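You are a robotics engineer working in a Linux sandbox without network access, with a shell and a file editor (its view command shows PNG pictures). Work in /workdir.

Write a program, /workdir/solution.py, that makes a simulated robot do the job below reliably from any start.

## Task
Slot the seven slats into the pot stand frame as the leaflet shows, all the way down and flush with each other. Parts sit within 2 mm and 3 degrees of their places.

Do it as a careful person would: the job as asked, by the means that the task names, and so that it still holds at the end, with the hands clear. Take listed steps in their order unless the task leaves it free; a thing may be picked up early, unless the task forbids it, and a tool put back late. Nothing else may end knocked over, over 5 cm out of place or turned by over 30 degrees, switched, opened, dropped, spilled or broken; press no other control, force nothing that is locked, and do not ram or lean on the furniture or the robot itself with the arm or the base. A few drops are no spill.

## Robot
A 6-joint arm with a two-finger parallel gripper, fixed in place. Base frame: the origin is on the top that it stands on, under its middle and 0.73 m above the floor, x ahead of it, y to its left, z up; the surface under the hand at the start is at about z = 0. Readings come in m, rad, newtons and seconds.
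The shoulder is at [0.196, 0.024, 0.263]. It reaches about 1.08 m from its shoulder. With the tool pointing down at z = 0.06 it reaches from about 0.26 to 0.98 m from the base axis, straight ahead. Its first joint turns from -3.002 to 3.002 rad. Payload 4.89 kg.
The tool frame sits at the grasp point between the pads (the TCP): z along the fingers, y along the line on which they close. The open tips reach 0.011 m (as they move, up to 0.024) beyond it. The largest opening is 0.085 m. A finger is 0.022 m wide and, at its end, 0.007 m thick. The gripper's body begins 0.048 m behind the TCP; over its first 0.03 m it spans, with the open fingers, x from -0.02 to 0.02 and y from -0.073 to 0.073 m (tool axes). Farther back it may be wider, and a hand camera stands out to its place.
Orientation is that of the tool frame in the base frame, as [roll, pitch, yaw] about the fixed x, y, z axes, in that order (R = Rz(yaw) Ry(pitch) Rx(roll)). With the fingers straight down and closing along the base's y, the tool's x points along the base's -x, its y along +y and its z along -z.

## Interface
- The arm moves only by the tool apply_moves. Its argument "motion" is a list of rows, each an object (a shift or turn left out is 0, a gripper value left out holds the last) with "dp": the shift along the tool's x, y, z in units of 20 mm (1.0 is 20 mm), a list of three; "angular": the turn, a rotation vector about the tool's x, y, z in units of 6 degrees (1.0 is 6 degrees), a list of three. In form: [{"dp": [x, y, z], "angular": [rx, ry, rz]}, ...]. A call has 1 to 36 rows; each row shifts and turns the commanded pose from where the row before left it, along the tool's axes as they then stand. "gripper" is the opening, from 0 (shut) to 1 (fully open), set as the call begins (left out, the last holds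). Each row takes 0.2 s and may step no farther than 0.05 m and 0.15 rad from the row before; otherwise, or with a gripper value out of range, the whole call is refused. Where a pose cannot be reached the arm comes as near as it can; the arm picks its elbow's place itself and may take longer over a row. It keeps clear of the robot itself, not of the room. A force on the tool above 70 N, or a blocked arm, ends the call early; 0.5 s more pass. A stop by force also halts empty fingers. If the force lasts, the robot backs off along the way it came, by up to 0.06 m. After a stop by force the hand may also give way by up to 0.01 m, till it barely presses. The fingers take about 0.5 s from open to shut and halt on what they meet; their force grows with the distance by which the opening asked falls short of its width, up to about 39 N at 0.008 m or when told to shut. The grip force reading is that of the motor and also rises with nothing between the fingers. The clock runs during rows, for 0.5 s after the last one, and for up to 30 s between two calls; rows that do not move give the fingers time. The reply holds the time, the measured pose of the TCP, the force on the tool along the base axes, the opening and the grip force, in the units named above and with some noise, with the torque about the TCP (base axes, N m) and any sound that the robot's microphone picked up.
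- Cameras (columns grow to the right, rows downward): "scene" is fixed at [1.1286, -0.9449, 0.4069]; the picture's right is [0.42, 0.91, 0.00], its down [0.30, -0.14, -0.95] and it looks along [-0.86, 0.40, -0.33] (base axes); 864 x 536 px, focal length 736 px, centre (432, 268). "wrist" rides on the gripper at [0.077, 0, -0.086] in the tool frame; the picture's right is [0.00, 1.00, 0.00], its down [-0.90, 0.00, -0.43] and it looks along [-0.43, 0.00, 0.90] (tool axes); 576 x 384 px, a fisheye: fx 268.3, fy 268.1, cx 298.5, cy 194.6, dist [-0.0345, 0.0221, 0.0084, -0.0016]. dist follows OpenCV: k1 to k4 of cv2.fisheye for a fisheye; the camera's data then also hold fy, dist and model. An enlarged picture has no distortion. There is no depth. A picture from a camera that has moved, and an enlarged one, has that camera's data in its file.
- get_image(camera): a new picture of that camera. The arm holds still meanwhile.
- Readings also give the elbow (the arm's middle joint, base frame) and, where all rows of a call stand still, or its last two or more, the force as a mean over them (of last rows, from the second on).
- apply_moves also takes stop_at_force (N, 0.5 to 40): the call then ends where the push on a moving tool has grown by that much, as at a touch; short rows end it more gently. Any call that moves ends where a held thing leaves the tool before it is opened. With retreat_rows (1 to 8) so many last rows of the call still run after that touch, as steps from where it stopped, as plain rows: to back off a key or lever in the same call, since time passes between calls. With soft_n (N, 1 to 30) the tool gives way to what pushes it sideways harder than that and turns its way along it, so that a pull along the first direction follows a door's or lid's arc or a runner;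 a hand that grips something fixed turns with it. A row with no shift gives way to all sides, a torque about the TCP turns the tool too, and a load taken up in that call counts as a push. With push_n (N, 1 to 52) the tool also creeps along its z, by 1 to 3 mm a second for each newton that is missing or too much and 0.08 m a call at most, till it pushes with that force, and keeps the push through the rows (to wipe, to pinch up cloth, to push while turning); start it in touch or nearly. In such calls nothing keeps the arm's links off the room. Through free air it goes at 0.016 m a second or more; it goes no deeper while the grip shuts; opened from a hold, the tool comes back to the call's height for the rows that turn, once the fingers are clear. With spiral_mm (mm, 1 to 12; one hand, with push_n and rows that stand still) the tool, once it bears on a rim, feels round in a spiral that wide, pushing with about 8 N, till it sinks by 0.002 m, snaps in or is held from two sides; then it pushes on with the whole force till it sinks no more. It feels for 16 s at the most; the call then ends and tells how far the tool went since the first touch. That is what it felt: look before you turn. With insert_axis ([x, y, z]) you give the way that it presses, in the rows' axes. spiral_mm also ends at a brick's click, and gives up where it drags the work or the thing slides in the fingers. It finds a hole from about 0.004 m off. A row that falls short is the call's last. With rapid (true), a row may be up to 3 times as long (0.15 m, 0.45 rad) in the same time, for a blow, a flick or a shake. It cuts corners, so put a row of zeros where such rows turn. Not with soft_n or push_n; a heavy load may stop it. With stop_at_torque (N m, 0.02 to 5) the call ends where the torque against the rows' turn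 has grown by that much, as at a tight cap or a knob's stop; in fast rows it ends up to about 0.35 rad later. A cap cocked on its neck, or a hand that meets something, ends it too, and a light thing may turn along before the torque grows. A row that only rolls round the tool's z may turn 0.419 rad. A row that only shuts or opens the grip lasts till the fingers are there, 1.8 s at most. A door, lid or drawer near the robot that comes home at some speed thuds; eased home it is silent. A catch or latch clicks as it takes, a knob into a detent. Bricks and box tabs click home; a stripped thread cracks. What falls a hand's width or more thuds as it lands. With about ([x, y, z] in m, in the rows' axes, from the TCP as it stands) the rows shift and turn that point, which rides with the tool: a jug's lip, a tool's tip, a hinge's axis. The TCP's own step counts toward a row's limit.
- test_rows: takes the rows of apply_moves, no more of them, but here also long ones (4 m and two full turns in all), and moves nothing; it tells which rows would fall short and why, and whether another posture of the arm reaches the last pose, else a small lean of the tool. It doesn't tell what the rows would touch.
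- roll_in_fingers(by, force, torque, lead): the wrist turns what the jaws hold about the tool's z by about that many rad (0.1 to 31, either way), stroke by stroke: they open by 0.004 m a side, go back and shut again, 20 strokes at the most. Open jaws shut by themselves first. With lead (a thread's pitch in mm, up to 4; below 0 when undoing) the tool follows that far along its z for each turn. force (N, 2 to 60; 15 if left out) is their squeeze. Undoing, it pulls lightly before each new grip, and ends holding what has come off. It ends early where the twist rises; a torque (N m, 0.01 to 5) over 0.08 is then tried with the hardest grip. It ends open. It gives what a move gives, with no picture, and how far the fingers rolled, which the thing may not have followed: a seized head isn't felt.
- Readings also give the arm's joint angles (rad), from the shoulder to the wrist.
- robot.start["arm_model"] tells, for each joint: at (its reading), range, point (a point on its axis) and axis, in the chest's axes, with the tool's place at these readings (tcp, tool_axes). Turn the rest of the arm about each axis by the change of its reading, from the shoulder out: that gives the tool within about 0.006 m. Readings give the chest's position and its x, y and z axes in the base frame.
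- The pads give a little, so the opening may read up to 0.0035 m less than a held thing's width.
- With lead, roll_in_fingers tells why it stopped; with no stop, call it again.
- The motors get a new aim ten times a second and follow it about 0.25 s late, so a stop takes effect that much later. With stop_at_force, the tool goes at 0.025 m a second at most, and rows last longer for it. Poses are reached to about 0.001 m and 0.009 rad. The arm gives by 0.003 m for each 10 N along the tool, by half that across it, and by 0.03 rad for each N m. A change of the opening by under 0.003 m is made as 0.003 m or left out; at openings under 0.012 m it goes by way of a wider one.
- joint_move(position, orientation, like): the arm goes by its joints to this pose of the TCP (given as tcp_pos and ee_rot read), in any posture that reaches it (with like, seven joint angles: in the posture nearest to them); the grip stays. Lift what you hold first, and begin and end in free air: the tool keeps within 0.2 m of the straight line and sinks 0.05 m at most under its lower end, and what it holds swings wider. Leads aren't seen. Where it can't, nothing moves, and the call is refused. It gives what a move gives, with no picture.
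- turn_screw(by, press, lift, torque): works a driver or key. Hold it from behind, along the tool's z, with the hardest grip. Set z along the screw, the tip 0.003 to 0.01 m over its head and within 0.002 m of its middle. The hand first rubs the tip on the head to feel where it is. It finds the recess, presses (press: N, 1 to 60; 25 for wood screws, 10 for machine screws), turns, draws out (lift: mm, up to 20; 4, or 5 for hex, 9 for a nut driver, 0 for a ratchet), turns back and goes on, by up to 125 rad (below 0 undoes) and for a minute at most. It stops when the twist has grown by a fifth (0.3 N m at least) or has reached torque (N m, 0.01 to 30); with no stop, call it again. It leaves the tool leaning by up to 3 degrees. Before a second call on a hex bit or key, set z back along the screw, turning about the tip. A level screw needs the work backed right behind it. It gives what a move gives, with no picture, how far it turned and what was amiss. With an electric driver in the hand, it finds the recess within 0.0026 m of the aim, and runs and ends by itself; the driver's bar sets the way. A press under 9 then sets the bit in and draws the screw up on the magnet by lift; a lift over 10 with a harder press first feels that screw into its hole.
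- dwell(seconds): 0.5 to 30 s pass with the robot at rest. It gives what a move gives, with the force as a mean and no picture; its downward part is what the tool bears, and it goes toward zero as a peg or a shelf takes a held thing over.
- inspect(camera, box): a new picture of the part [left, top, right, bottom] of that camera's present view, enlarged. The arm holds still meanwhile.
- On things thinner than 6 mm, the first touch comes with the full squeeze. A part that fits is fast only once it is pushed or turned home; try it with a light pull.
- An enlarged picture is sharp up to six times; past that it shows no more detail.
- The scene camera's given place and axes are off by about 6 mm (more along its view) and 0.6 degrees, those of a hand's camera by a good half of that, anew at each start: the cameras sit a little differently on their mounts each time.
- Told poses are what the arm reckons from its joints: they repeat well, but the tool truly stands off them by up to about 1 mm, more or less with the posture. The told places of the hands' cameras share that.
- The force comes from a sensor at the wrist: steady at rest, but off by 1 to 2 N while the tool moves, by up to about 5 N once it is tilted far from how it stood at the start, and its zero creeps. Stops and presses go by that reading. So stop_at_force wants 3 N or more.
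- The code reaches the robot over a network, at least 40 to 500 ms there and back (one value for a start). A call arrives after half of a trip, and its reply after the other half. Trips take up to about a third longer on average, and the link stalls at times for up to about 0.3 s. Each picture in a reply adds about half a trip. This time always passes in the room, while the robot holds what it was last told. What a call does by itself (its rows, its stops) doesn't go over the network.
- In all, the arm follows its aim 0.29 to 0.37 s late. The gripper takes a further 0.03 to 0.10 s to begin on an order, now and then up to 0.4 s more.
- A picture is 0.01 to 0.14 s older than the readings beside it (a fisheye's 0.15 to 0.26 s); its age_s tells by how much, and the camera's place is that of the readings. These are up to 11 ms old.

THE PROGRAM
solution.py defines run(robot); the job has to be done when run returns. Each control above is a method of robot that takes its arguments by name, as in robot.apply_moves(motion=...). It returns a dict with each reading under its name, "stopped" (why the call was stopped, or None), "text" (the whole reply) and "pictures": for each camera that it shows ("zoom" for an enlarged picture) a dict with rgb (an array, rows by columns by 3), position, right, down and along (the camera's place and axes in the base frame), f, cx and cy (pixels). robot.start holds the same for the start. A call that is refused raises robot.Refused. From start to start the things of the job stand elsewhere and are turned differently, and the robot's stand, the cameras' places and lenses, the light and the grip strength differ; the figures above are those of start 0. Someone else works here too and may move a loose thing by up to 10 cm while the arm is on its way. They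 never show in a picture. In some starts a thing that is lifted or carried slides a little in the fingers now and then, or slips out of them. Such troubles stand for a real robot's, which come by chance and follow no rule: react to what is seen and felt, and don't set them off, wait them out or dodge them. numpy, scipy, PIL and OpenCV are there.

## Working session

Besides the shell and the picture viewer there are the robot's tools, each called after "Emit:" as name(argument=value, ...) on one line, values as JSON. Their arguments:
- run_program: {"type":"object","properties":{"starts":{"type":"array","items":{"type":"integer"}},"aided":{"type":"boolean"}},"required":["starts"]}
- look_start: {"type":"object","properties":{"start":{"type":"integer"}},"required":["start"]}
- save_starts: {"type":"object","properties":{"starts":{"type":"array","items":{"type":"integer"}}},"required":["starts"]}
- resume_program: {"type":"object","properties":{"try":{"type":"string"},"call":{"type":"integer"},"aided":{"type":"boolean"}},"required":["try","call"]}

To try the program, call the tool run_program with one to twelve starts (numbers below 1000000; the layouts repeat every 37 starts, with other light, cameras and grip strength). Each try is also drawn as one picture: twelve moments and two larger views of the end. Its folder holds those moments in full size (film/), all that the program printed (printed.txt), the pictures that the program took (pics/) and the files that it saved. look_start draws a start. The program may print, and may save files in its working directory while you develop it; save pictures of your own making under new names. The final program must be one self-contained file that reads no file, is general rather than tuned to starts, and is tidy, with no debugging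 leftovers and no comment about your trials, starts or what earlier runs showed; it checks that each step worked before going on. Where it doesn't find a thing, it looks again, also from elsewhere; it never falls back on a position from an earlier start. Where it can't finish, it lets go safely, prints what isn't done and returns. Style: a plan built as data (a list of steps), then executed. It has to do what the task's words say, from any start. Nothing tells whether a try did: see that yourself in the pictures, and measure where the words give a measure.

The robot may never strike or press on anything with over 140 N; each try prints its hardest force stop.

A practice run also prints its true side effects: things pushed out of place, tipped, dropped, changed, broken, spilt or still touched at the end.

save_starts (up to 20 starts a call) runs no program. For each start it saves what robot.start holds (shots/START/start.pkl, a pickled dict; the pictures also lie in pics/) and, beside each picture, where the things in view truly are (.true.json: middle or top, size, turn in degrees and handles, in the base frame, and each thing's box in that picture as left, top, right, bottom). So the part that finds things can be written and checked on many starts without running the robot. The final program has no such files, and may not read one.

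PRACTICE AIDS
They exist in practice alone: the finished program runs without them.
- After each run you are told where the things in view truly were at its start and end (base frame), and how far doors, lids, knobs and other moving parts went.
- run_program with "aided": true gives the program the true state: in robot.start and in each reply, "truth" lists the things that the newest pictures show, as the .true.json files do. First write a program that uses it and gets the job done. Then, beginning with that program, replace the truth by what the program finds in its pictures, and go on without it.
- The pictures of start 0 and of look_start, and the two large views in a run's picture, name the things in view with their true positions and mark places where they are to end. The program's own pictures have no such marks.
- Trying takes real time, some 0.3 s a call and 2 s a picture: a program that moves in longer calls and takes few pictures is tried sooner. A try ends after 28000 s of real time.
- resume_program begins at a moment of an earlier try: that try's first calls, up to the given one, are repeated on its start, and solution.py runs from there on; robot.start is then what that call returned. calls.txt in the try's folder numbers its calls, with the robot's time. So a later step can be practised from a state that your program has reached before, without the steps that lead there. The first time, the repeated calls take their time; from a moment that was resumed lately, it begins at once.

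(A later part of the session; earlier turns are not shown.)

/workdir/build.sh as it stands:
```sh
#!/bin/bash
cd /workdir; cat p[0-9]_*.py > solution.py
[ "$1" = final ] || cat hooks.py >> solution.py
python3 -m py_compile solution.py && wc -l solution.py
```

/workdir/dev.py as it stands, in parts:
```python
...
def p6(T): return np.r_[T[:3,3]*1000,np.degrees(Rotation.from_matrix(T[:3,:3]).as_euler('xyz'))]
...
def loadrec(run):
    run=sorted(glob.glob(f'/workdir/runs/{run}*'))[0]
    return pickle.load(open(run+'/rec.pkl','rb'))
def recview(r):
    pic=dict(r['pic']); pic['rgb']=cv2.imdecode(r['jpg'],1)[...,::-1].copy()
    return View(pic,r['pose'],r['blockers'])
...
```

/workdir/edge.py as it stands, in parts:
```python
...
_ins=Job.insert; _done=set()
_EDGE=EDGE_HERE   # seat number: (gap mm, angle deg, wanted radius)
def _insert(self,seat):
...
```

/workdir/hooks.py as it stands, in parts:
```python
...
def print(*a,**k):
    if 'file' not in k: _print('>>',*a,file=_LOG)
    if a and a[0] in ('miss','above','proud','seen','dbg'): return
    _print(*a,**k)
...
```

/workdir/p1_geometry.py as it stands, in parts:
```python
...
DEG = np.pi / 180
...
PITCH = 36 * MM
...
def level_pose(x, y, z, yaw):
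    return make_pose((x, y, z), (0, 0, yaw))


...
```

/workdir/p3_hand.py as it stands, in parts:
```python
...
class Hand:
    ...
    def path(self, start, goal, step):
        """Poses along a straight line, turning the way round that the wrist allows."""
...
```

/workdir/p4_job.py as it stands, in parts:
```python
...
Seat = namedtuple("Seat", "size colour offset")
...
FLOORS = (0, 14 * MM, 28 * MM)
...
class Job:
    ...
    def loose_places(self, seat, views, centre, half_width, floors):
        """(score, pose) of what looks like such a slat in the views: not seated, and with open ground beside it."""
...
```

```bash
cd /workdir && sed -n 1,330p p4_job.py
```

```text
# ------------------------------------------------------------------ the job

Seat = namedtuple("Seat", "size colour offset")

# Heights of the TCP: over the leaflet, for an overview, and for moving about with an empty hand.
HIGH, SURVEY, LOW = 0.34, 0.24, 0.11
# Heights of a held slat's middle: on its way, and over its seat.
CARRIED, HOVER = 50 * MM, 44 * MM
# Heights of what a fallen slat may have come to rest on.
FLOORS = (0, 14 * MM, 28 * MM)
# How far to a slat's side the two close views of it are taken; the first shows its notches.
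ASIDE = (55 * MM, -15 * MM)
# How far down a slat the fingers reach, how far above home it meets its pockets or
# notches, and how far short of the fingers' lowest place it may be let go.
BITE = {"long": 12 * MM, "short": 7.5 * MM}
ENTRY = {"long": 12 * MM, "short": 20 * MM}
SPARE = {"long": 5 * MM, "short": 2.5 * MM}
TIP = tip_reach(THICK)


def seat_pose(frame, seat):
    if seat.size == "long":
        return frame @ level_pose(0, seat.offset, POCKET_FLOOR, 0)
    return frame @ level_pose(seat.offset, 0, POCKET_FLOOR, np.pi / 2)


def sits_in(slat, home):
    """Whether the slat is in the pockets of that seat, if not yet all the way down."""
    return abs((inverse(home) @ slat)[1, 3]) < 3 * MM and close(same_way(slat, home), home, 8 * MM, 6 * DEG)


def ranked(places, near, pull):
    """The poses of (score, pose) pairs, best first, at a cost of pull for each metre from near."""
    return [place for _, place in sorted(places, key=lambda entry: pull * distance(entry[1], near) - entry[0])]


def teeth(size):
    """Where along a slat the middles of its teeth are."""
    return [np.mean(span) for span in spans_between(NOTCHES[size], LENGTH[size] / 2)]


def finger_room(free, slat, point):
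    """The free share of the table under the worse placed finger, when they take the slat at that point."""
    half = cross_section(slat)[0] / 2 / MM
    return min(free(under + point) for under in flanks(12, half + 6, half + 16))


def end_grip(size):
    """The tool's pose in a lying slat's axes when it holds the end, leaning out beyond it."""
    tips = (LENGTH[size] / 2 - 18.3 * MM, 0, 4 * MM)
    return backed_off(tool_pose(tips, np.pi, (0, np.pi / 4, 0)), TIP)


def upended(slat, size, tilt, yaw):
    """The lying slat turned by yaw and tilted, with its lower end just off the table."""
    height = LENGTH[size] / 2 * np.sin(tilt) + HEIGHT / 2 * np.cos(tilt) + 8 * MM
    return at_height(slat, height) @ level_pose(0, 0, 0, yaw) @ make_pose(rotation=(0, -tilt, 0))


def raising(slat, size, yaw):
    """Tool poses that raise a lying slat by its end until it hangs plumb, turned by yaw."""
    return [upended(slat, size, share * np.pi / 2, share * yaw) @ end_grip(size) for share in np.linspace(0, 1, 7)]


class Job:
    def __init__(self, robot):
        self.hand = Hand(robot)
        self.frame = None
        self.filled = []        # seats that are done
        self.overview = []      # the latest wide views of the table
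        self.visited = []       # places in these views that have been dealt with
        self.closeups = []      # the latest close views of a slat
        self.clearing = None    # the free place where a fallen slat was laid
        self.grip = None        # the held slat's pose, as it lay, in the tool's axes
        self.origin = None      # where the held slat lay
        self.last_at = None     # where the present slat last left the hand

    # ---- getting about

    def over_frame(self, height, twist, shift=(0, 0)):
        return self.hand.facing([*(self.frame[:2, 3] + shift), height], twist)

    def rise(self, height=LOW):
        if self.hand.aim[2, 3] < height:
            self.hand.move(at_height(self.hand.aim, height), step=15 * MM)

    def climb(self):
        """Get above everything on the table, stepping aside where the arm cannot rise straight."""
        hand = self.hand
        radius, bearing = hand.polar(hand.aim[:3, 3])
        for aside in np.array([0, 2, -2, 4, -4, 6, -6]) * DEG:
            goal = moved_to(hand.aim, hand.point_at(radius, bearing + aside, HIGH))
            if hand.can_move(goal):
                hand.go(goal, step=15 * MM)
                return
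        raise Trouble("the arm cannot rise")

    def route(self, goal):
        """The way to the goal. Long ways and wide turns lead over the frame, where there is room."""
        aim = self.hand.aim
        middle = [*self.frame[:2, 3], max(aim[2, 3], goal[2, 3])]
        return [goal] if close(aim, goal, 0.12, 30 * DEG) else [moved_to(aim, middle), moved_to(goal, middle), goal]

    # ---- finding the frame

    def spot_frame(self, position, height):
        """Swing round to look down at the position; True if the frame stands about there."""
        hand = self.hand
        start = [*hand.polar(hand.aim[:3, 3]), hand.twist(hand.aim)]
        radius, bearing = hand.polar(position)
        arc = [hand.facing(hand.point_at(r, b, height), twist)
               for r, b, twist in np.linspace(start, [np.clip(radius, 0.45, 0.82), bearing, 0], 6)[1:]]
        if not hand.can_move(*arc):
            return False
        hand.go(*arc, settle=3)
        view = hand.look()
        score, guess = frame_places(TopMap([view], hand.aim[:2, 3], 0.45, 3 * MM, (3 * MM, 17 * MM)), 1)[0]
        fit = fit_part([view], "frame", "brown", guess, (20 * MM, 20 * MM, 5 * MM, 0, 0, 10 * DEG), 8 * MM)
        if score < 0.3 or not fit.sound:
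            return False
        self.settle_frame(fit.pose)
        return True

    def settle_frame(self, pose):
        self.frame = at_height(pose if self.frame is None else same_way(pose, self.frame), HEIGHT / 2)

    def find_frame(self):
        """Look where the frame was last, then where the room camera shows one, then from on high."""
        hand = self.hand
        if self.frame is not None:
            self.rise(SURVEY)
            if self.spot_frame(self.frame[:3, 3], SURVEY):
                return
        self.climb()
        room = TopMap([hand.look_from_room()], hand.hub, 1.1, 5 * MM, (3 * MM, 17 * MM))
        places = [place for score, place in frame_places(room) if score > 0.25] + [hand.aim]
        if not any(self.spot_frame(place[:3, 3], HIGH) for place in places):
            raise Trouble("the frame was not found")

    def calibrate(self):
        """Learn how the hand camera sits on its mount from views of the frame from all sides."""
        hand = self.hand
        views = []
        for height, twist, shift, box in (
                (SURVEY, 0, (0, 0), None), (SURVEY, 115, (0, 0), None), (0.12, 115, (0, 0), WIDE_BOX),
                (0.14, 0, (0.04, 0), WIDE_BOX), (0.14, 0, (-0.04, 0), WIDE_BOX),
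                (0.12, -115, (0, 0), WIDE_BOX), (SURVEY, -115, (0, 0), None)):
            hand.go(self.over_frame(height, twist * DEG, shift), settle=3)
            views.append(hand.look(box))
        error, frame = fit_mount(views, self.frame)
        fits = [fit_part([view], "frame", "brown", frame, reach=2 * MM) for view in views]
        if not all(fit.sound and close(fit.pose, frame, 2 * MM, DEG) for fit in fits):
            raise Trouble("the views of the frame disagree")
        hand.mount, self.frame = hand.mount @ error, frame
        self.overview, self.visited = [view for view in views if view.fisheye is not None], []

    # ---- finding slats

    def survey(self, height=SURVEY):
        self.rise(height)
        views = []
        for twist in (-115, 0, 115):
            self.hand.go(self.over_frame(height, twist * DEG), settle=3)
            views.append(self.hand.look())
        self.overview, self.visited = views, []

    def table_map(self):
        return TopMap(self.overview, self.frame[:2, 3], 0.46, 2 * MM)

    def seated_solids(self, colours=("red", "pale")):
        return [solid for seat in self.filled if seat.colour in colours
                for solid in placed_solids(seat.size, seat_pose(self.frame, seat))]

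    def loose_places(self, seat, views, centre, half_width, floors):
        """(score, pose) of what looks like such a slat in the views: not seated, and with open ground beside it."""
        table = self.table_map()
        ground = open_ground(table, self.frame)

        def openness(place):
            worse, better = sorted(table.values(ground, place, flank).mean() for flank in flanks(60, 16, 34))
            return better ** 3 * (0.75 + 0.25 * worse)

        places = []
        for floor in floors:
            top = TopMap(views, centre[:2, 3], half_width, 2 * MM, (floor + 2 * MM, floor + 11 * MM),
                         self.seated_solids([seat.colour]))
            places += [(score * openness(place), raised(place, floor))
                       for score, place in slat_places(top, seat.size, seat.colour)]
        return [(score, place) for score, place in places if score > 0.3]

    def places_on_table(self, seat, floors):
        """Likely places of such a slat in the overview; first those near where it fell, or near the arm."""
        near, pull = (make_pose(self.hand.hub), 0.25) if self.last_at is None else (self.last_at, 4)
        return ranked(self.loose_places(seat, self.overview, self.frame, 0.46, floors), near, pull)

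    def places_near(self, seat, guess, floors):
        return ranked(self.loose_places(seat, self.closeups, guess, 0.2, floors), guess, 10)

    def look_along(self, place, offset):
        """A close view of the place, from that far toward the frame's side of it, or else the other side."""
        hand = self.hand
        side = place[:3, 1] * (offset if place[:2, 1] @ (self.frame - place)[:2, 3] > 0 else -offset)
        self.rise()
        for shift in (side, -side):
            way = self.route(hand.reaching(at_height(place, LOW)[:3, 3] + shift, place[:3, 0]))
            if hand.can_move(*way):
                hand.go(*way, opening=FULL_OPENING, settle=3)
                return hand.look(WIDE_BOX)
        raise Trouble("a slat lies out of reach")

    def look_closely(self, seat, guess, fallen=False):
        """The pose of such a slat at or near the guess, or None. Unless upright it takes two views."""
        hidden = self.seated_solids([seat.colour])
        self.closeups = [self.look_along(guess, ASIDE[0])]
        for place in [] if fallen else self.places_near(seat, guess, FLOORS[:1])[:1]:
            fit = fit_loose_slat(self.closeups, seat.size, seat.colour, place, ON_TABLE, hidden)
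            if fit.sound and fit.support > 0.75 and stands_upright(fit.pose):
                return on_table(fit.pose)
        self.closeups.append(self.look_along(guess, ASIDE[1]))
        for found in self.places_near(seat, guess, FLOORS)[:1]:
            if not close(on_table(same_way(found, guess)), on_table(guess), 15 * MM, 10 * DEG):
                self.closeups = [self.look_along(found, offset) for offset in ASIDE]
            fits = [fit_loose_slat(self.closeups, seat.size, seat.colour, place, ANYHOW, hidden)
                    for place in self.places_near(seat, found, FLOORS)[:3] if distance(place, found) < 30 * MM]
            for fit in sorted(fits, key=lambda fit: -fit.support):
                if fit.support > 0.45:
                    return at_rest(fit.pose)
        return None

    def find_slat(self, seat):
        """Look where the slat last was, then where the overview shows one, then in a new overview."""
        fallen = self.last_at is not None
        slat = self.look_closely(seat, self.last_at, fallen) if fallen else None
        if slat is not None:
            self.visited.append(slat)
            return slat
        for anew in (False, True):
            if anew:
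                self.survey(HIGH)
            for guess in self.places_on_table(seat, FLOORS if anew or fallen else FLOORS[:1])[:6]:
                if all(distance(guess, other) > 15 * MM for other in self.visited):
                    slat = self.look_closely(seat, guess, fallen)
                    self.visited.append(guess if slat is None else slat)
                    if slat is not None:
                        return slat
        raise Trouble("no such slat was found")

    # ---- taking and setting down

    def grasp_for(self, seat, slat, along):
        """The tool pose and opening that take the slat from above, that far from its middle."""
        width, height = cross_section(slat)
        bite = 8 * MM if on_its_side(slat) else BITE[seat.size]
        point = carry(as_it_lies(slat), [along, 0, height / 2 - bite])
        grasp = self.hand.reaching(point, slat[:3, 0], TIP)
        opening = width + 9 * MM + 10 * MM * np.sin(np.linalg.norm(lean_of(grasp)))
        point[2] = max(point[2], 1.5 * MM + np.abs(grasp[2, :2]) @ [11 * MM, opening / 2 + 7 * MM])
        return self.hand.reaching(point, slat[:3, 0], TIP), opening

    def free_share(self, seat, slat):
        """A function that tells which share of some points, in the slat's level axes, has nothing else on it."""
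        corner = np.array([LENGTH[seat.size], THICK, HEIGHT]) / 2
        top = TopMap(self.closeups, slat[:2, 3], 0.2, 2 * MM, known=[carry(slat, block(-corner, corner))])
        free = np.minimum(top.layers["mat"] + top.layers["known"], 1)
        return lambda points: top.values(free, on_table(slat), points).mean()

    def grasp_points(self, seat, slat):
        """Where along the slat to take it: first where there is room, and near its middle."""
        points = teeth(seat.size)
        if seat.size == "short" and not on_its_side(slat):
            points.append(0.0)
        if slat[2, 3] > POCKET_FLOOR + HEIGHT:
            return sorted(points, key=abs)
        free = self.free_share(seat, slat)
        return sorted(points, key=lambda along: (finger_room(free, slat, [along, 0]) < 0.75, abs(along)))

    def close_on(self, slat):
        """Shut the fingers on the slat, which lines itself up between them."""
        hand = self.hand
        hand.set_opening(0)
        if not (hand.holding and hand.opening < HEIGHT + 5 * MM):
            hand.set_opening(hand.opening + 10 * MM)
            raise Trouble("the fingers missed the slat")
        self.origin = same_way(as_it_lies(slat), hand.pose)
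        held = inverse(hand.pose) @ self.origin
        self.grip = make_pose(held[:3, 3] * [1, 0, 1], (0, -np.arctan2(held[2, 0], held[0, 0]), 0)) @ FLIP

    def pick(self, seat, slat, along):
        """Take the slat at that point and lift it. False if the fingers find no room there."""
        hand = self.hand
        grasp, opening = self.grasp_for(seat, slat, along)
        hand.go(backed_off(grasp, 25 * MM), opening=opening, settle=3, touch=8)
        facing = same_way(slat, grasp)
        along, slat = along * np.sign(facing[:3, 0] @ slat[:3, 0]), facing
        fit = fit_part([hand.look(WIDE_BOX)], seat.size, seat.colour, slat, reach=3 * MM,
                       hidden=self.seated_solids([seat.colour]))
        seen = fit.support > 0.35 and (fit.sides[1] > 0.3 or not stands_upright(slat))
        if not (seen and close(fit.pose, slat, 4 * MM, 3 * DEG)):
            raise Trouble("the slat is no longer where it was")
        slat = at_height(fit.pose, slat[2, 3])
        grasp, _ = self.grasp_for(seat, slat, along)
        hand.toward(grasp, step=4 * MM, touch=5)
        if not close(hand.pose, grasp, 3 * MM, 2 * DEG):
            self.rise(grasp[2, 3] + 45 * MM)
            return False
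        self.close_on(slat)
        lowest = np.vstack(placed_solids(seat.size, slat))[:, 2].min()
        self.rise(hand.aim[2, 3] + max(CARRIED - HEIGHT / 2 - lowest, 15 * MM))
        return True

    def holding_at(self, slat):
        """The tool pose that has the held slat in that pose, either way round."""
        return min((pose @ inverse(self.grip) for pose in (slat, slat @ HALF_TURN)),
                   key=lambda pose: abs(self.hand.twist(pose)))

    def bring(self, place):
        """Carry the held slat, level and at an easy pace, to above the place."""
        height = max(CARRIED, place[2, 3] + 20 * MM)
        goal = self.holding_at(level_pose(*place[:2, 3], height, yaw_of(place)))
        self.hand.go(*self.route(goal), step=15 * MM)

    def lower(self):
        """Lower the held slat until something bears it."""
        hand = self.hand
        if hand.move(at_height(hand.aim, finger_drop(hand.aim, hand.opening) - 5 * MM), step=2 * MM, touch=4):
            raise Trouble("nothing bears the slat")

    def slat_left(self):
        self.last_at, self.grip = on_table(self.hand.pose @ self.grip), None
```

```bash
cd /workdir && sed -n 330,610p p4_job.py; cat hooks.py; cat t33.py; cat t32.py; cat dev.py; cat mkinj.sh
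```

```text
    def release(self, gap=9 * MM):
        self.slat_left()
        self.hand.set_opening(self.hand.opening + gap)

    # ---- a slat that has fallen

    def way_out(self, seat, slat):
        """A short level shift of the slat over bare mat, after which the fingers have room at it."""
        free = self.free_share(seat, slat)
        body = patch((0, LENGTH[seat.size] / 2 / MM), (0, cross_section(slat)[0] / 2 / MM))

        def merit(shift):
            rooms = sorted(finger_room(free, slat, shift + [along, 0]) for along in teeth(seat.size))
            blocked = 1 - min(free(body + share * shift) for share in (0.25, 0.5, 0.75, 1))
            return np.mean(rooms[-2:]) - 4 * blocked - np.linalg.norm(shift) / 0.5

        best = max((length * np.array([np.cos(angle), np.sin(angle)]) for length in np.arange(20, 91, 10) * MM
                    for angle in np.arange(0, 360, 15) * DEG), key=merit)
        if merit(best) < 0.2:
            raise Trouble("the slat is hemmed in")
        return on_table(slat)[:3, :2] @ best

    def drag_clear(self, seat, slat):
        """Draw the slat out into the open with the shut finger tips on top of it."""
        hand = self.hand
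        shift = self.way_out(seat, slat)
        top = carry(as_it_lies(slat), [0, 0, cross_section(slat)[1] / 2])
        goal = hand.reaching(top, slat[:3, 0], tip_reach(0))
        hand.go(raised(goal, 20 * MM), opening=0, settle=2)
        hand.move(raised(goal, -8 * MM), step=1.5 * MM, touch=4)
        hand.slide([0 * shift] * 3 + [shift / 30] * 30, 4)
        self.last_at = on_table(moved_to(slat, hand.pose[:3, 3]))

    def can_turn_over(self, size, place, spare):
        """Whether the arm can raise a slat and swing well round it, that much farther out than the place."""
        place = make_pose(spare * self.hand.outward(place[:3, 3])) @ place
        one_way, other_way = (raising(place, size, side * 55 * DEG) for side in (-1, 1))
        return self.hand.can_move(at_height(one_way[0], LOW), *one_way, *other_way[::-1])

    def find_clearing(self, size):
        """A place on bare mat, far from tall things, where the arm can stand a slat on end."""
        hand, top = self.hand, self.table_map()
        bare, ground = top.distances(bare_mat(top)), top.distances(open_ground(top, self.frame))
        under_slat, under_hand = (np.linspace((a, 0), (b, 0), 12) for a, b in ((-0.08, 0.09), (-0.05, 0.18)))

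        def room(place):
            return min(top.values(bare, place, under_slat).min() / 0.06,
                       top.values(ground, place, under_hand).min() / 0.14)

        bearings = hand.polar(self.frame[:3, 3])[1] + np.arange(-50, 51, 2) * DEG
        places = [max((level_pose(*hand.point_at(radius, bearing, HEIGHT / 2), bearing + yaw)
                       for bearing in bearings), key=room)
                  for radius in np.arange(0.46, 0.65, 0.02) for yaw in np.arange(-60, 31, 15) * DEG]
        for place in sorted(places, key=room, reverse=True):
            if room(place) > 0.4 and all(self.can_turn_over(size, place, spare) for spare in (-15 * MM, 15 * MM)):
                return place
        raise Trouble("there is no free place to lay the slat")

    def in_clearing(self, slat):
        return self.clearing is not None and close(
            same_way(on_table(slat), self.clearing), self.clearing, 20 * MM, 8 * DEG)

    def turn_over(self, seat, slat):
        """A quarter turn toward upright: stand the slat on end, take its other faces, lay it down."""
        hand = self.hand
        lying = on_table(same_way(slat, self.clearing))
        swing = -np.copysign(np.pi / 2, slat[:3, 2] @ lying[:3, 1])
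        grasp = lying @ end_grip(seat.size)
        hand.go(at_height(backed_off(grasp, 25 * MM), LOW), opening=HEIGHT + 14 * MM)
        hand.go(backed_off(grasp, 25 * MM), settle=2, touch=8)
        hand.toward(grasp, step=3 * MM, touch=5)
        if not close(hand.pose, grasp, 3 * MM, 2 * DEG):
            raise Trouble("the fingers met something at the slat's end")
        self.close_on(lying)
        hand.go(*raising(lying, seat.size, -swing / 2), step=12 * MM, settle=3)
        self.lower()
        self.release(25 * MM)
        pivot = make_pose(lying[:3, 3])
        hand.go(*[pivot @ level_pose(0, 0, 0, share * swing) @ inverse(pivot) @ hand.aim
                  for share in np.linspace(0, 1, 19)[1:]], settle=3)
        hand.set_opening(0)
        if not hand.holding:
            raise Trouble("the slat did not stay standing")
        self.grip = inverse(end_grip(seat.size)) @ HALF_TURN
        hand.go(*raising(lying, seat.size, swing / 2)[::-1], step=12 * MM, settle=2)
        self.lower()
        self.release()
        hand.go(backed_off(hand.aim, 25 * MM), step=5 * MM)
        self.rise()
        hand.go(hand.facing(at_height(lying, LOW)[:3, 3]))

    def fetch(self, seat):
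        """Get such a slat into the hand, upright and by its middle. False if it is in its seat."""
        for _ in range(7):
            slat = self.find_slat(seat)
            if sits_in(slat, seat_pose(self.frame, seat)):
                return False
            if self.in_clearing(slat) and not stands_upright(slat):
                self.turn_over(seat, slat)
                continue
            along = next((along for along in self.grasp_points(seat, slat)[:3] if self.pick(seat, slat, along)), None)
            if along is None:
                self.drag_clear(seat, slat)
            elif abs(along) < MM and stands_upright(slat):
                return True
            else:
                self.clearing = self.find_clearing(seat.size)
                self.bring(self.clearing)
                self.lower()
                self.release()
        raise Trouble("the slat could not be set upright")

    # ---- slotting a slat in

    def sight_seat(self, seat):
        """Hover over the seat and measure both it and the held slat. Gives the slat's goal."""
        hand = self.hand
        goal = self.holding_at(at_height(seat_pose(self.frame, seat), HOVER))
        hand.go(goal, step=5 * MM, touch=5, settle=3)
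        view = hand.look(WIDE_BOX)
        held = fit_part([view], seat.size, seat.colour, hand.pose @ self.grip, IN_HAND)
        if not held.sound_in_front:
            raise Trouble("the slat has shifted in the fingers")
        frame = fit_part([view], "frame", "brown", self.frame,
                         hidden=self.seated_solids() + placed_solids(seat.size, held.pose))
        if not frame.sound:
            raise Trouble("the frame is no longer where it was")
        self.settle_frame(frame.pose)
        self.grip = inverse(hand.pose) @ held.pose
        return same_way(seat_pose(frame.pose, seat), held.pose)

    def line_up(self, seat, target):
        """Bring the slat over the target. The arm's steps are coarse, so its misses are averaged out."""
        hand = self.hand
        goal = target @ inverse(self.grip)
        ends = np.array([[-1, 0, 0], [1, 0, 0]]) * LENGTH[seat.size] / 2 - [0, 0, HEIGHT / 2]
        hand.toward(goal, step=4 * MM, touch=5, settle=2)
        for count in range(2, 7):
            miss = inverse(hand.pose) @ goal
            aim = nudged(hand.aim, np.append(miss[:3, 3], turn_of(miss)) / count)
            hand.move(raised(nudged(aim, [2 * MM, 2 * MM, 0, 0, 0, 1.5 * DEG]), 2 * MM), aim, settle=2)
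            off = carry(inverse(target) @ hand.pose @ self.grip, ends) - ends
            if np.abs(off[:, :2]).max() < (0.3 + 0.1 * count) * MM:
                return

    def insert(self, seat):
        """Lower the held slat into its pockets, as deep as the fingers can follow, and let go."""
        hand = self.hand
        self.bring(seat_pose(self.frame, seat))
        for _ in range(4):
            home = self.sight_seat(seat)
            self.line_up(seat, raised(home, ENTRY[seat.size] + 3 * MM))
            lowest = (home @ inverse(self.grip))[2, 3]
            if seat.size == "short":
                lowest = max(lowest, POCKET_FLOOR + HEIGHT + finger_drop(hand.pose, THICK))
            hand.move(raised(hand.aim, lowest - hand.pose[2, 3]), step=MM, touch=8, settle=1)
            if hand.pose[2, 3] > lowest + SPARE[seat.size]:
                hand.work_down(6, 1.2 * MM)
            if hand.pose[2, 3] < lowest + SPARE[seat.size]:
                self.release(7 * MM)
                return
            hand.go(raised(hand.aim, CARRIED - (hand.pose @ self.grip)[2, 3]), step=3 * MM)
        raise Trouble("the slat does not go into its pockets")

    def press(self, seat, along, force):
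        """Press on the seated slat with shut fingers. Gives how far it stands proud there."""
        hand = self.hand
        home = seat_pose(self.frame, seat)
        goal = tool_pose(carry(home, [along, 0, HEIGHT / 2 + tip_reach(0)]), yaw_of(same_way(home, hand.aim)))
        self.rise(goal[2, 3] + 18 * MM)
        hand.go(raised(goal, 18 * MM), opening=0, settle=2)
        hand.move(raised(goal, -12 * MM), step=1.5 * MM, touch=force)
        return hand.pose[2, 3] - goal[2, 3]

    def press_home(self, seat):
        """Press the slat's middle, and if that is not enough, harder and at both ends as well."""
        end = LENGTH[seat.size] / 2 - 11 * MM
        for points, force, allowed in (([0], 12, MM), ([-end, end, 0], 22, 1.4 * MM)):
            proud = [self.press(seat, along, force) for along in points]
            if all(-3 * MM < height < allowed for height in proud):
                return
        raise Trouble("the slat is not all the way down")

    def seen_in_seat(self, view, seat):
        top = np.array([[x, 0, HEIGHT / 2] for x in np.linspace(-0.47, 0.47, 40) * LENGTH[seat.size]])
        if seat.size == "long":
            top = top[np.abs(top[:, :1] - NOTCHES["long"]).min(axis=1) > NOTCH / 2 + 2 * MM]
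        points = carry(seat_pose(self.frame, seat), top)
        clear = sample(view.clear, view.project(points)) > 0.5
        return clear.any() and view.layer_at(seat.colour, points[clear]).mean() > 0.6

    def place(self, seat):
        if self.fetch(seat):
            self.insert(seat)
        self.press_home(seat)
        self.rise(0.09)
        self.hand.move(opening=FULL_OPENING, settle=4)
        if not self.seen_in_seat(self.hand.look(WIDE_BOX), seat):
            raise Trouble("the slat is not in its seat")
        self.filled.append(seat)
        self.last_at = None

    def check_stand(self):
        """See that every slat is still in its seat, and lift the hand clear."""
        hand = self.hand
        hand.go(self.over_frame(0.14, hand.twist(hand.aim)), opening=FULL_OPENING, settle=3)
        view = hand.look(WIDE_BOX)
        if not all(self.seen_in_seat(view, seat) for seat in self.filled):
            raise Trouble("a slat is not in its seat")
        self.rise(SURVEY)

    # ---- when something goes wrong

    def withdraw(self):
        """Set down what the hand holds, where it came from if possible, and lift the hand clear."""
        hand = self.hand
        if hand.holding:
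            with contextlib.suppress(Trouble):
                self.rise(hand.aim[2, 3] + CARRIED - (hand.pose @ self.grip)[2, 3])
                self.bring(self.origin)
        if hand.holding:
            self.lower()
            self.release()
        if self.grip is not None:
            self.slat_left()
        self.rise()
        if self.frame is not None:
            hand.go(self.over_frame(hand.aim[2, 3], hand.twist(hand.aim)), opening=FULL_OPENING)

    def take_stock(self):
        """Start afresh from an empty hand and a new look at the table."""
        self.withdraw()
        self.find_frame()
        self.survey()


# ------------------------------------------------------------------ the plan

Step = namedtuple("Step", "name action arguments", defaults=[()])

PLAN = [
    Step("find the frame", Job.find_frame),
    Step("measure the frame", Job.calibrate),
    Step("slot in the long red slat", Job.place, [Seat("long", "red", 0)]),
    Step("slot in the first long pale slat", Job.place, [Seat("long", "pale", PITCH)]),
    Step("slot in the second long pale slat", Job.place, [Seat("long", "pale", -PITCH)]),
    Step("slot in the first short pale slat", Job.place, [Seat("short", "pale", PITCH / 2)]),
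    Step("slot in the second short pale slat", Job.place, [Seat("short", "pale", -PITCH / 2)]),
    Step("slot in the first short red slat", Job.place, [Seat("short", "red", 1.5 * PITCH)]),
    Step("slot in the second short red slat", Job.place, [Seat("short", "red", -1.5 * PITCH)]),
    Step("check the finished stand", Job.check_stand),
]
ATTEMPTS = 6


def carry_out(job, step, refusal):
    """Do one step, taking stock and trying again when it goes wrong. True if it worked."""
    for attempt in range(ATTEMPTS):
        try:
            if attempt:
                job.take_stock()
            step.action(job, *step.arguments)
            return True
        except (Trouble, refusal) as trouble:
            print(f"{step.name}: {trouble}")
    return False


def run(robot):
    job = Job(robot)
    for number, step in enumerate(PLAN):
        if not carry_out(job, step, robot.Refused):
            with contextlib.suppress(Trouble, robot.Refused):
                job.withdraw()
            print("Not done:", "; ".join(left.name for left in PLAN[number:]))
            return
    print("All seven slats are in the frame, pressed home and flush.")


# ---- development hooks (not in the final file)
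import pickle, sys, traceback
np.set_printoptions(suppress=True,precision=2,linewidth=200)
_LOG=open('log.txt','w'); _REC=[]
def _log(*a): print(*a,file=_LOG); _LOG.flush()
def _p6(T): return np.r_[T[:3,3]*1000,np.degrees(Rotation.from_matrix(T[:3,:3]).as_euler('xyz'))]
_print=print
def print(*a,**k):
    if 'file' not in k: _print('>>',*a,file=_LOG)
    if a and a[0] in ('miss','above','proud','seen','dbg'): return
    _print(*a,**k)
def _who(n=2): return sys._getframe(n).f_code.co_name
_N=[0]
_move=Hand.move
def move(self,*g,**k):
    try: ok=_move(self,*g,**k)
    except Trouble:
        _log(f"  #{_CALL[0]} SLIP",_who(),_who(3),_p6(self.pose),self.reading['stopped']); raise
    r=self.reading; _N[0]+=1
    e=''
    if g: d=inverse(g[-1])@self.pose; e=np.r_[d[:3,3]*1000,turn_of(d)/DEG]
    t=r['text'].split('\n'); extra=[x[:90] for x in t if not any(x.startswith(w) for w in ('clock','tcp_pos','ee_rot','ft_force','moment','width','finger_force','joint','elbow','chest','mean'))]; extra=[x for x in extra if not x.startswith('stopped in row') or 'force on' not in x]
    _log(f"  #{_CALL[0]} {r['clock']:.1f} {_who(3) if _who() in ('go','toward','set_opening') else _who()} z={r['tcp_pos'][2]*1000:.1f} lean={np.linalg.norm(lean_of(self.pose))/DEG:.0f} err",e,'F',r['ft_force'],'M',r['moment'],'w',round(r['width']*1000,1),'' if ok else 'NOT-THERE',extra or '')
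    return ok
Hand.move=move
_vi=View.__init__
def vi(self,picture,pose,blockers=()):
    _vi(self,picture,pose,blockers); self.n=len(_REC)
    pic={k:v for k,v in picture.items() if k!='rgb'}
    _REC.append(dict(pic=pic,jpg=cv2.imencode('.png',np.asarray(picture['rgb'])[...,::-1])[1],pose=pose,blockers=blockers,fits=[],who=_who(3)))
View.__init__=vi
_look=Hand.look
def look(self,box=None):
    v=_look(self,box); _REC[v.n].update(tool=self.pose,opening=self.opening,who=_who(),truth=_TRUTH[0]); _log('  view',v.n,_who(),_who(3)); return v
Hand.look=look
_fit=fit_part
def fit_part(views,shape,colour,guess,*a,**k):
    f=_fit(views,shape,colour,guess,*a,**k)
    for v in views: _REC[v.n]['fits'].append((shape,colour,guess,a,k,f.pose,f.support))
    _log('    fit',_who(),shape,colour,'sup %.2f'%f.support,f.sides,'n',sum(len(e.points) for e in f.edges),'at',_p6(f.pose),'chg',_p6(inverse(guess)@f.pose))
    return f
_fm=fit_mount
def fit_mount(views,frame):
    m,f=_fm(views,frame); _log('  mount',_p6(m),'frame',_p6(f))
    for v in views: _REC[v.n]['pose']=v.pose
    return m,f
_sp=slat_places
def slat_places(top,size,colour,*a,**k):
    o=_sp(top,size,colour,*a,**k); _log('    places',size,colour,[(round(s,2),*[int(x) for x in _p6(p)[[0,1,5]]]) for s,p in o]); return o
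class _Spy:
    def __init__(s,r): s.r=r; s.start=r.start; s.Refused=r.Refused; s.last={}; s.calls=0
    def __getattr__(s,n):
        f=getattr(s.r,n)
        def g(**k):
            o=f(**k); s.calls+=1; _CALL[0]=s.calls
            if n=='test_rows': _log('  test',o['text'][:200])
            if n in('inspect','get_image'):
                _TRUTH[0]=o.get('truth')
                for t in (o.get('truth') or []):
                    if 'slat' in t['name'] or 'frame' in t['name']:
                        key=(t['name'],tuple(t['centre']),t['yaw'],t['tilt'])
                        if key not in s.last: _log('      TRUE',t['name'],[round(x*1000) for x in t['centre']],t['yaw'],t['tilt'],t['foot_top_z'])
                        s.last[key]=1
            return o
        return g
_CALL=[0]; _TRUTH=[None]
def _wrap(name,show):
    f=getattr(Job,name)
    def g(self,*a,**k):
        _log('=',name,*[_p6(x) if isinstance(x,np.ndarray) and x.shape==(4,4) else x for x in a],k or '')
        o=f(self,*a,**k); _log('= ->',name,show(self,o)); return o
    setattr(Job,name,g)
_wrap('press',lambda s,o:'proud %.1f'%(o/MM))
for _n in ('look_closely','find_clearing'): _wrap(_n,lambda s,o:None if o is None else _p6(o))
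for _n in ('pick','turn_over','drag_clear','insert','place'): _wrap(_n,lambda s,o:o)
_wrap('grasp_points',lambda s,o:np.array(o)/MM)
_wd=Hand.slide
def _slide(self,*a): _wd(self,*a); _log('  slide',_p6(self.pose),self.reading['ft_force'],self.reading['stopped'])
Hand.slide=_slide
_run=run
def run(robot):
    try: _run(_Spy(robot))
    except Exception: _log(traceback.format_exc()); raise
    finally: pickle.dump(_REC,open('rec.pkl','wb'))
from dev import *
R=loadrec('028_start13'); ims=[]
for k in (41,44):
    views=[recview(R[i]) for i in range(k,k+3)]; frame=level_pose(.381,-.733,.01,140*DEG)
    table=TopMap(views,frame[:2,3],0.46,2*MM); g=open_ground(table,frame); about=patch((0,60),(0,30),6)
    print(table.values(g,level_pose(.62,-.904,.01,40*DEG),about).mean())
    ims+=[layers(table)[::-1],cv2.cvtColor((g*255).astype(np.uint8),cv2.COLOR_GRAY2BGR)[::-1]]
ims+=[draw(recview(R[i]),[]) for i in (41,42,43,39)]
mosaic(ims,4,s=0.8)
from dev import *
done=set(); real=[]; ph=[]
for d in sorted(glob.glob('runs/0*'))[::-1]:
    s=int(d.split('start')[1])%37
    if s in done or not os.path.exists(d+'/rec.pkl'): continue
    R=pickle.load(open(d+'/rec.pkl','rb'))
    ov=[r for r in R[:12] if r['who']=='calibrate' and 'dist' in r['pic']]
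    if len(ov)!=3: continue
    done.add(s)
    views=[recview(r) for r in ov]; frame=ov[0]['fits'][-1][5]
    T=[t for t in json.load(open(f'shots/{s}/pics/000_scene.true.json'))['things'] if 'slat' in t['name']]
    for r in ov: T+=[t for t in (r.get('truth') or []) if 'slat' in t['name']]
    table=TopMap(views,frame[:2,3],0.46,2*MM); g=open_ground(table,frame); about=patch((0,60),(0,30),6)
    for size in ('long','short'):
        for col in ('red','pale'):
            for sc,p in slat_places(table,size,col):
                if sc<0.3: continue
                sh=table.values(g,p,about).mean()
                dd=min(np.linalg.norm(np.array(t['centre'][:2])-p[:2,3]) for t in T if col in t['name'])
                (real if dd<0.06 else ph).append((round(float(sh),2),round(sc,2),s,size,col,p6(p)[[0,1,5]].round()))
print(len(done)); print('real lowest shares'); [print(r) for r in sorted(real,key=lambda r:r[0])[:8]]
print('phantoms highest shares'); [print(r) for r in sorted(ph,key=lambda r:-r[0])[:30]]
print('phantoms with share<0.97 by score*share^3'); [print(round(r[1]*r[0]**3,2),r) for r in sorted([p for p in ph if p[0]<0.97],key=lambda r:-r[1]*r[0]**3)[:10]]
print('highest scores'); [print(r) for r in sorted(ph,key=lambda r:-r[1])[:10]]
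R=loadrec('025_start3')
idx=[i for i,r in enumerate(R) if r['who']=='survey']
for k in range(0,len(idx),3):
    views=[recview(R[i]) for i in idx[k:k+3]]; frame=level_pose(.197,-.713,.01,133*DEG)
    table=TopMap(views,frame[:2,3],0.46,2*MM); g=open_ground(table,frame)
    print(idx[k],[table.values(g,level_pose(*p,.01,133*DEG),about).mean() for p in ((.103,-.749),(.135,-.771))])
import pickle,json,glob,os,sys,time
import numpy as np
np.set_printoptions(suppress=True,precision=2,linewidth=200)
for f in sorted(glob.glob('/workdir/p[0-9]_*.py')): exec(compile(open(f).read(),f,'exec'))
def draw(view,fits,k=1):
    im=cv2.resize(view.rgb[...,::-1].astype(np.uint8),None,fx=k,fy=k,interpolation=cv2.INTER_CUBIC)
    for shape,fit in fits:
        pts,_=outline(view,shape,fit.pose,())
        if len(pts):
            for p in (view.project(carry(fit.pose,pts))+.5)*k-.5: cv2.circle(im,tuple(np.round(p*16).astype(int)),8,(0,255,255),-1,shift=4)
        for e in fit.edges:
            if e.view is view and len(e.points):
                er=edge_errors(e,fit.pose)
                for p,r in zip((e.pixels+.5)*k-.5,er): cv2.circle(im,tuple(np.round(p*16).astype(int)),10,(255,0,0) if abs(r)<1.3 else (255,0,255),-1,shift=4)
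    return im
def layers(v):
    L=v.layers
    return np.clip(L['mat'][...,None]*[0,120,0]+L['red'][...,None]*[0,0,255]+L['pale'][...,None]*[0,255,255]+L['brown'][...,None]*[255,80,80],0,255).astype(np.uint8)
def mosaic(ims,n,name='/workdir/viz/a.png',s=1):
    h=max(i.shape[0] for i in ims); w=max(i.shape[1] for i in ims)
    ims=[cv2.copyMakeBorder(i,0,h-i.shape[0],0,w-i.shape[1],0) for i in ims]
    while len(ims)%n: ims.append(np.zeros_like(ims[0]))
    o=np.vstack([np.hstack(ims[i:i+n]) for i in range(0,len(ims),n)])
    cv2.imwrite(name,o if s==1 else cv2.resize(o,None,fx=s,fy=s,interpolation=cv2.INTER_AREA))
def p6(T): return np.r_[T[:3,3]*1000,np.degrees(Rotation.from_matrix(T[:3,:3]).as_euler('xyz'))]
def loadpic(path):
    d=json.load(open(path.replace('.png','.json'))); d['rgb']=cv2.imread(path)[...,::-1].copy(); return d
def loadrec(run):
    run=sorted(glob.glob(f'/workdir/runs/{run}*'))[0]
    return pickle.load(open(run+'/rec.pkl','rb'))
def recview(r):
    pic=dict(r['pic']); pic['rgb']=cv2.imdecode(r['jpg'],1)[...,::-1].copy()
    return View(pic,r['pose'],r['blockers'])
def refit(r,v=None):
    v=v or recview(r)
    return v,[(s,fit_part([v],s,c,g,*a,**k)) for s,c,g,a,k,_,_ in r['fits']]
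#!/bin/bash
# usage: mkinj.sh start:scenario ...
cd /workdir; ./build.sh
python3 - "$@" <<'P'
import sys,json
L=[]
for a in sys.argv[1:]:
    s,k=map(int,a.split(':'))
    f=[t for t in json.load(open(f'shots/{s%37}/pics/000_scene.true.json'))['things'] if 'frame' in t['name']][0]
    L.append((k,f['centre'][:2]))
open('solution.py','a').write(open('inject.py').read().replace('STARTS_HERE',repr(L)))
print(L)
P
python3 -m py_compile solution.py
```

```bash
cd /workdir && cat > t36.py <<'E'
from dev import *
import types
R=loadrec('028_start13')
print([(i,r['who']) for i,r in enumerate(R)][34:50])
J=Job.__new__(Job); J.frame=level_pose(.381,-.733,.01,140*DEG); J.filled=[Seat("long","red",0),Seat("long","pale",PITCH)]; J.last_at=None
J.hand=types.SimpleNamespace(hub=np.array([0,0,.26]))
for k in (41,44):
    J.overview=[recview(R[i]) for i in range(k,k+3)]
    for sc,p in J.loose_places(Seat('long','pale',-PITCH),J.overview,J.frame,0.46,FLOORS): print(k,round(sc,2),p6(p))
# phantoms
done=set(); real=[]; ph=[]
for d in sorted(glob.glob('runs/0*'))[::-1]:
    s=int(d.split('start')[1])%37
    if s in done or not os.path.exists(d+'/rec.pkl'): continue
    R=pickle.load(open(d+'/rec.pkl','rb'))
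    ov=[r for r in R[:12] if r['who']=='calibrate' and 'dist' in r['pic']]
    if len(ov)!=3: continue
    done.add(s)
    J.overview=[recview(r) for r in ov]; J.frame=ov[0]['fits'][-1][5]; J.filled=[]
    T=[t for t in json.load(open(f'shots/{s}/pics/000_scene.true.json'))['things'] if 'slat' in t['name']]
    for r in ov: T+=[t for t in (r.get('truth') or []) if 'slat' in t['name']]
    for size in ('long','short'):
        for col in ('red','pale'):
            for sc,p in J.loose_places(Seat(size,col,0),J.overview,J.frame,0.46,FLOORS[:1]):
                t=min((t for t in T if col in t['name']),key=lambda t:np.linalg.norm(np.array(t['centre'][:2])-p[:2,3]))
                dd=np.linalg.norm(np.array(t['centre'][:2])-p[:2,3])
                if dd<0.012 and size in t['name']: real.append((round(sc,2),s,size,col))
                elif dd>0.06: ph.append((round(sc,2),s,size,col,p6(p)[[0,1,5]].round().tolist()))
print(len(done),len(real)); print(sorted(real)[:8]); [print(p) for p in sorted(ph)[::-1][:12]]
E
python3 t36.py
```

```text
[(34, 'look_along'), (35, 'pick'), (36, 'sight_seat'), (37, 'place'), (38, 'look_along'), (39, 'pick'), (40, 'spot_frame'), (41, 'survey'), (42, 'survey'), (43, 'survey'), (44, 'survey'), (45, 'survey'), (46, 'survey'), (47, 'look_along'), (48, 'look_along'), (49, 'spot_frame')]
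41 0.41 [ 621. -903.   10.    0.    0.   44.]
41 0.33 [  63. -509.   10.    0.    0.  124.]
41 0.48 [ 617. -897.   24.    0.    0.   36.]
41 0.35 [  77. -511.   24.    0.    0.  132.]
41 0.34 [  89. -525.   38.    0.    0.  132.]
44 0.38 [ 619. -905.   10.    0.    0.   44.]
44 0.37 [ 617. -901.   24.    0.    0.   36.]
44 0.35 [  87. -449.   24.    0.    0.  140.]
44 0.39 [  95. -459.   38.    0.    0.  140.]
37 259
[(np.float32(0.49), 3, 'long', 'pale'), (np.float32(0.57), 30, 'long', 'pale'), (np.float32(0.63), 22, 'long', 'red'), (np.float32(0.65), 25, 'short', 'red'), (np.float32(0.66), 5, 'long', 'pale'), (np.float32(0.66), 28, 'short', 'red'), (np.float32(0.68), 35, 'long', 'red'), (np.float32(0.69), 12, 'short', 'red')]
(np.float32(0.54), 5, 'short', 'red', [459.0, -749.0, 60.0])
(np.float32(0.52), 17, 'long', 'pale', [412.0, -757.0, 60.0])
(np.float32(0.47), 30, 'long', 'pale', [466.0, -842.0, 60.0])
(np.float32(0.44), 32, 'long', 'pale', [533.0, -827.0, 20.0])
(np.float32(0.44), 5, 'long', 'red', [447.0, -763.0, 56.0])
(np.float32(0.44), 5, 'long', 'pale', [549.0, -837.0, 40.0])
(np.float32(0.42), 27, 'long', 'pale', [673.0, -771.0, 128.0])
(np.float32(0.41), 9, 'long', 'pale', [241.0, -517.0, 80.0])
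(np.float32(0.39), 18, 'long', 'pale', [512.0, -758.0, 20.0])
(np.float32(0.38), 32, 'long', 'pale', [507.0, -851.0, 24.0])
(np.float32(0.38), 9, 'long', 'pale', [57.0, -351.0, 136.0])
(np.float32(0.36), 21, 'long', 'pale', [-6.0, -469.0, 36.0])
```

```bash
cd /workdir && ./build.sh && sed 's/EDGE_HERE/{0:(3,0,0.88),2:(6,20,0.9),4:(3,0,0.9),6:(10,50,0.9)}/' edge.py >> solution.py && python3 -m py_compile solution.py
```

```text
1472 solution.py
```

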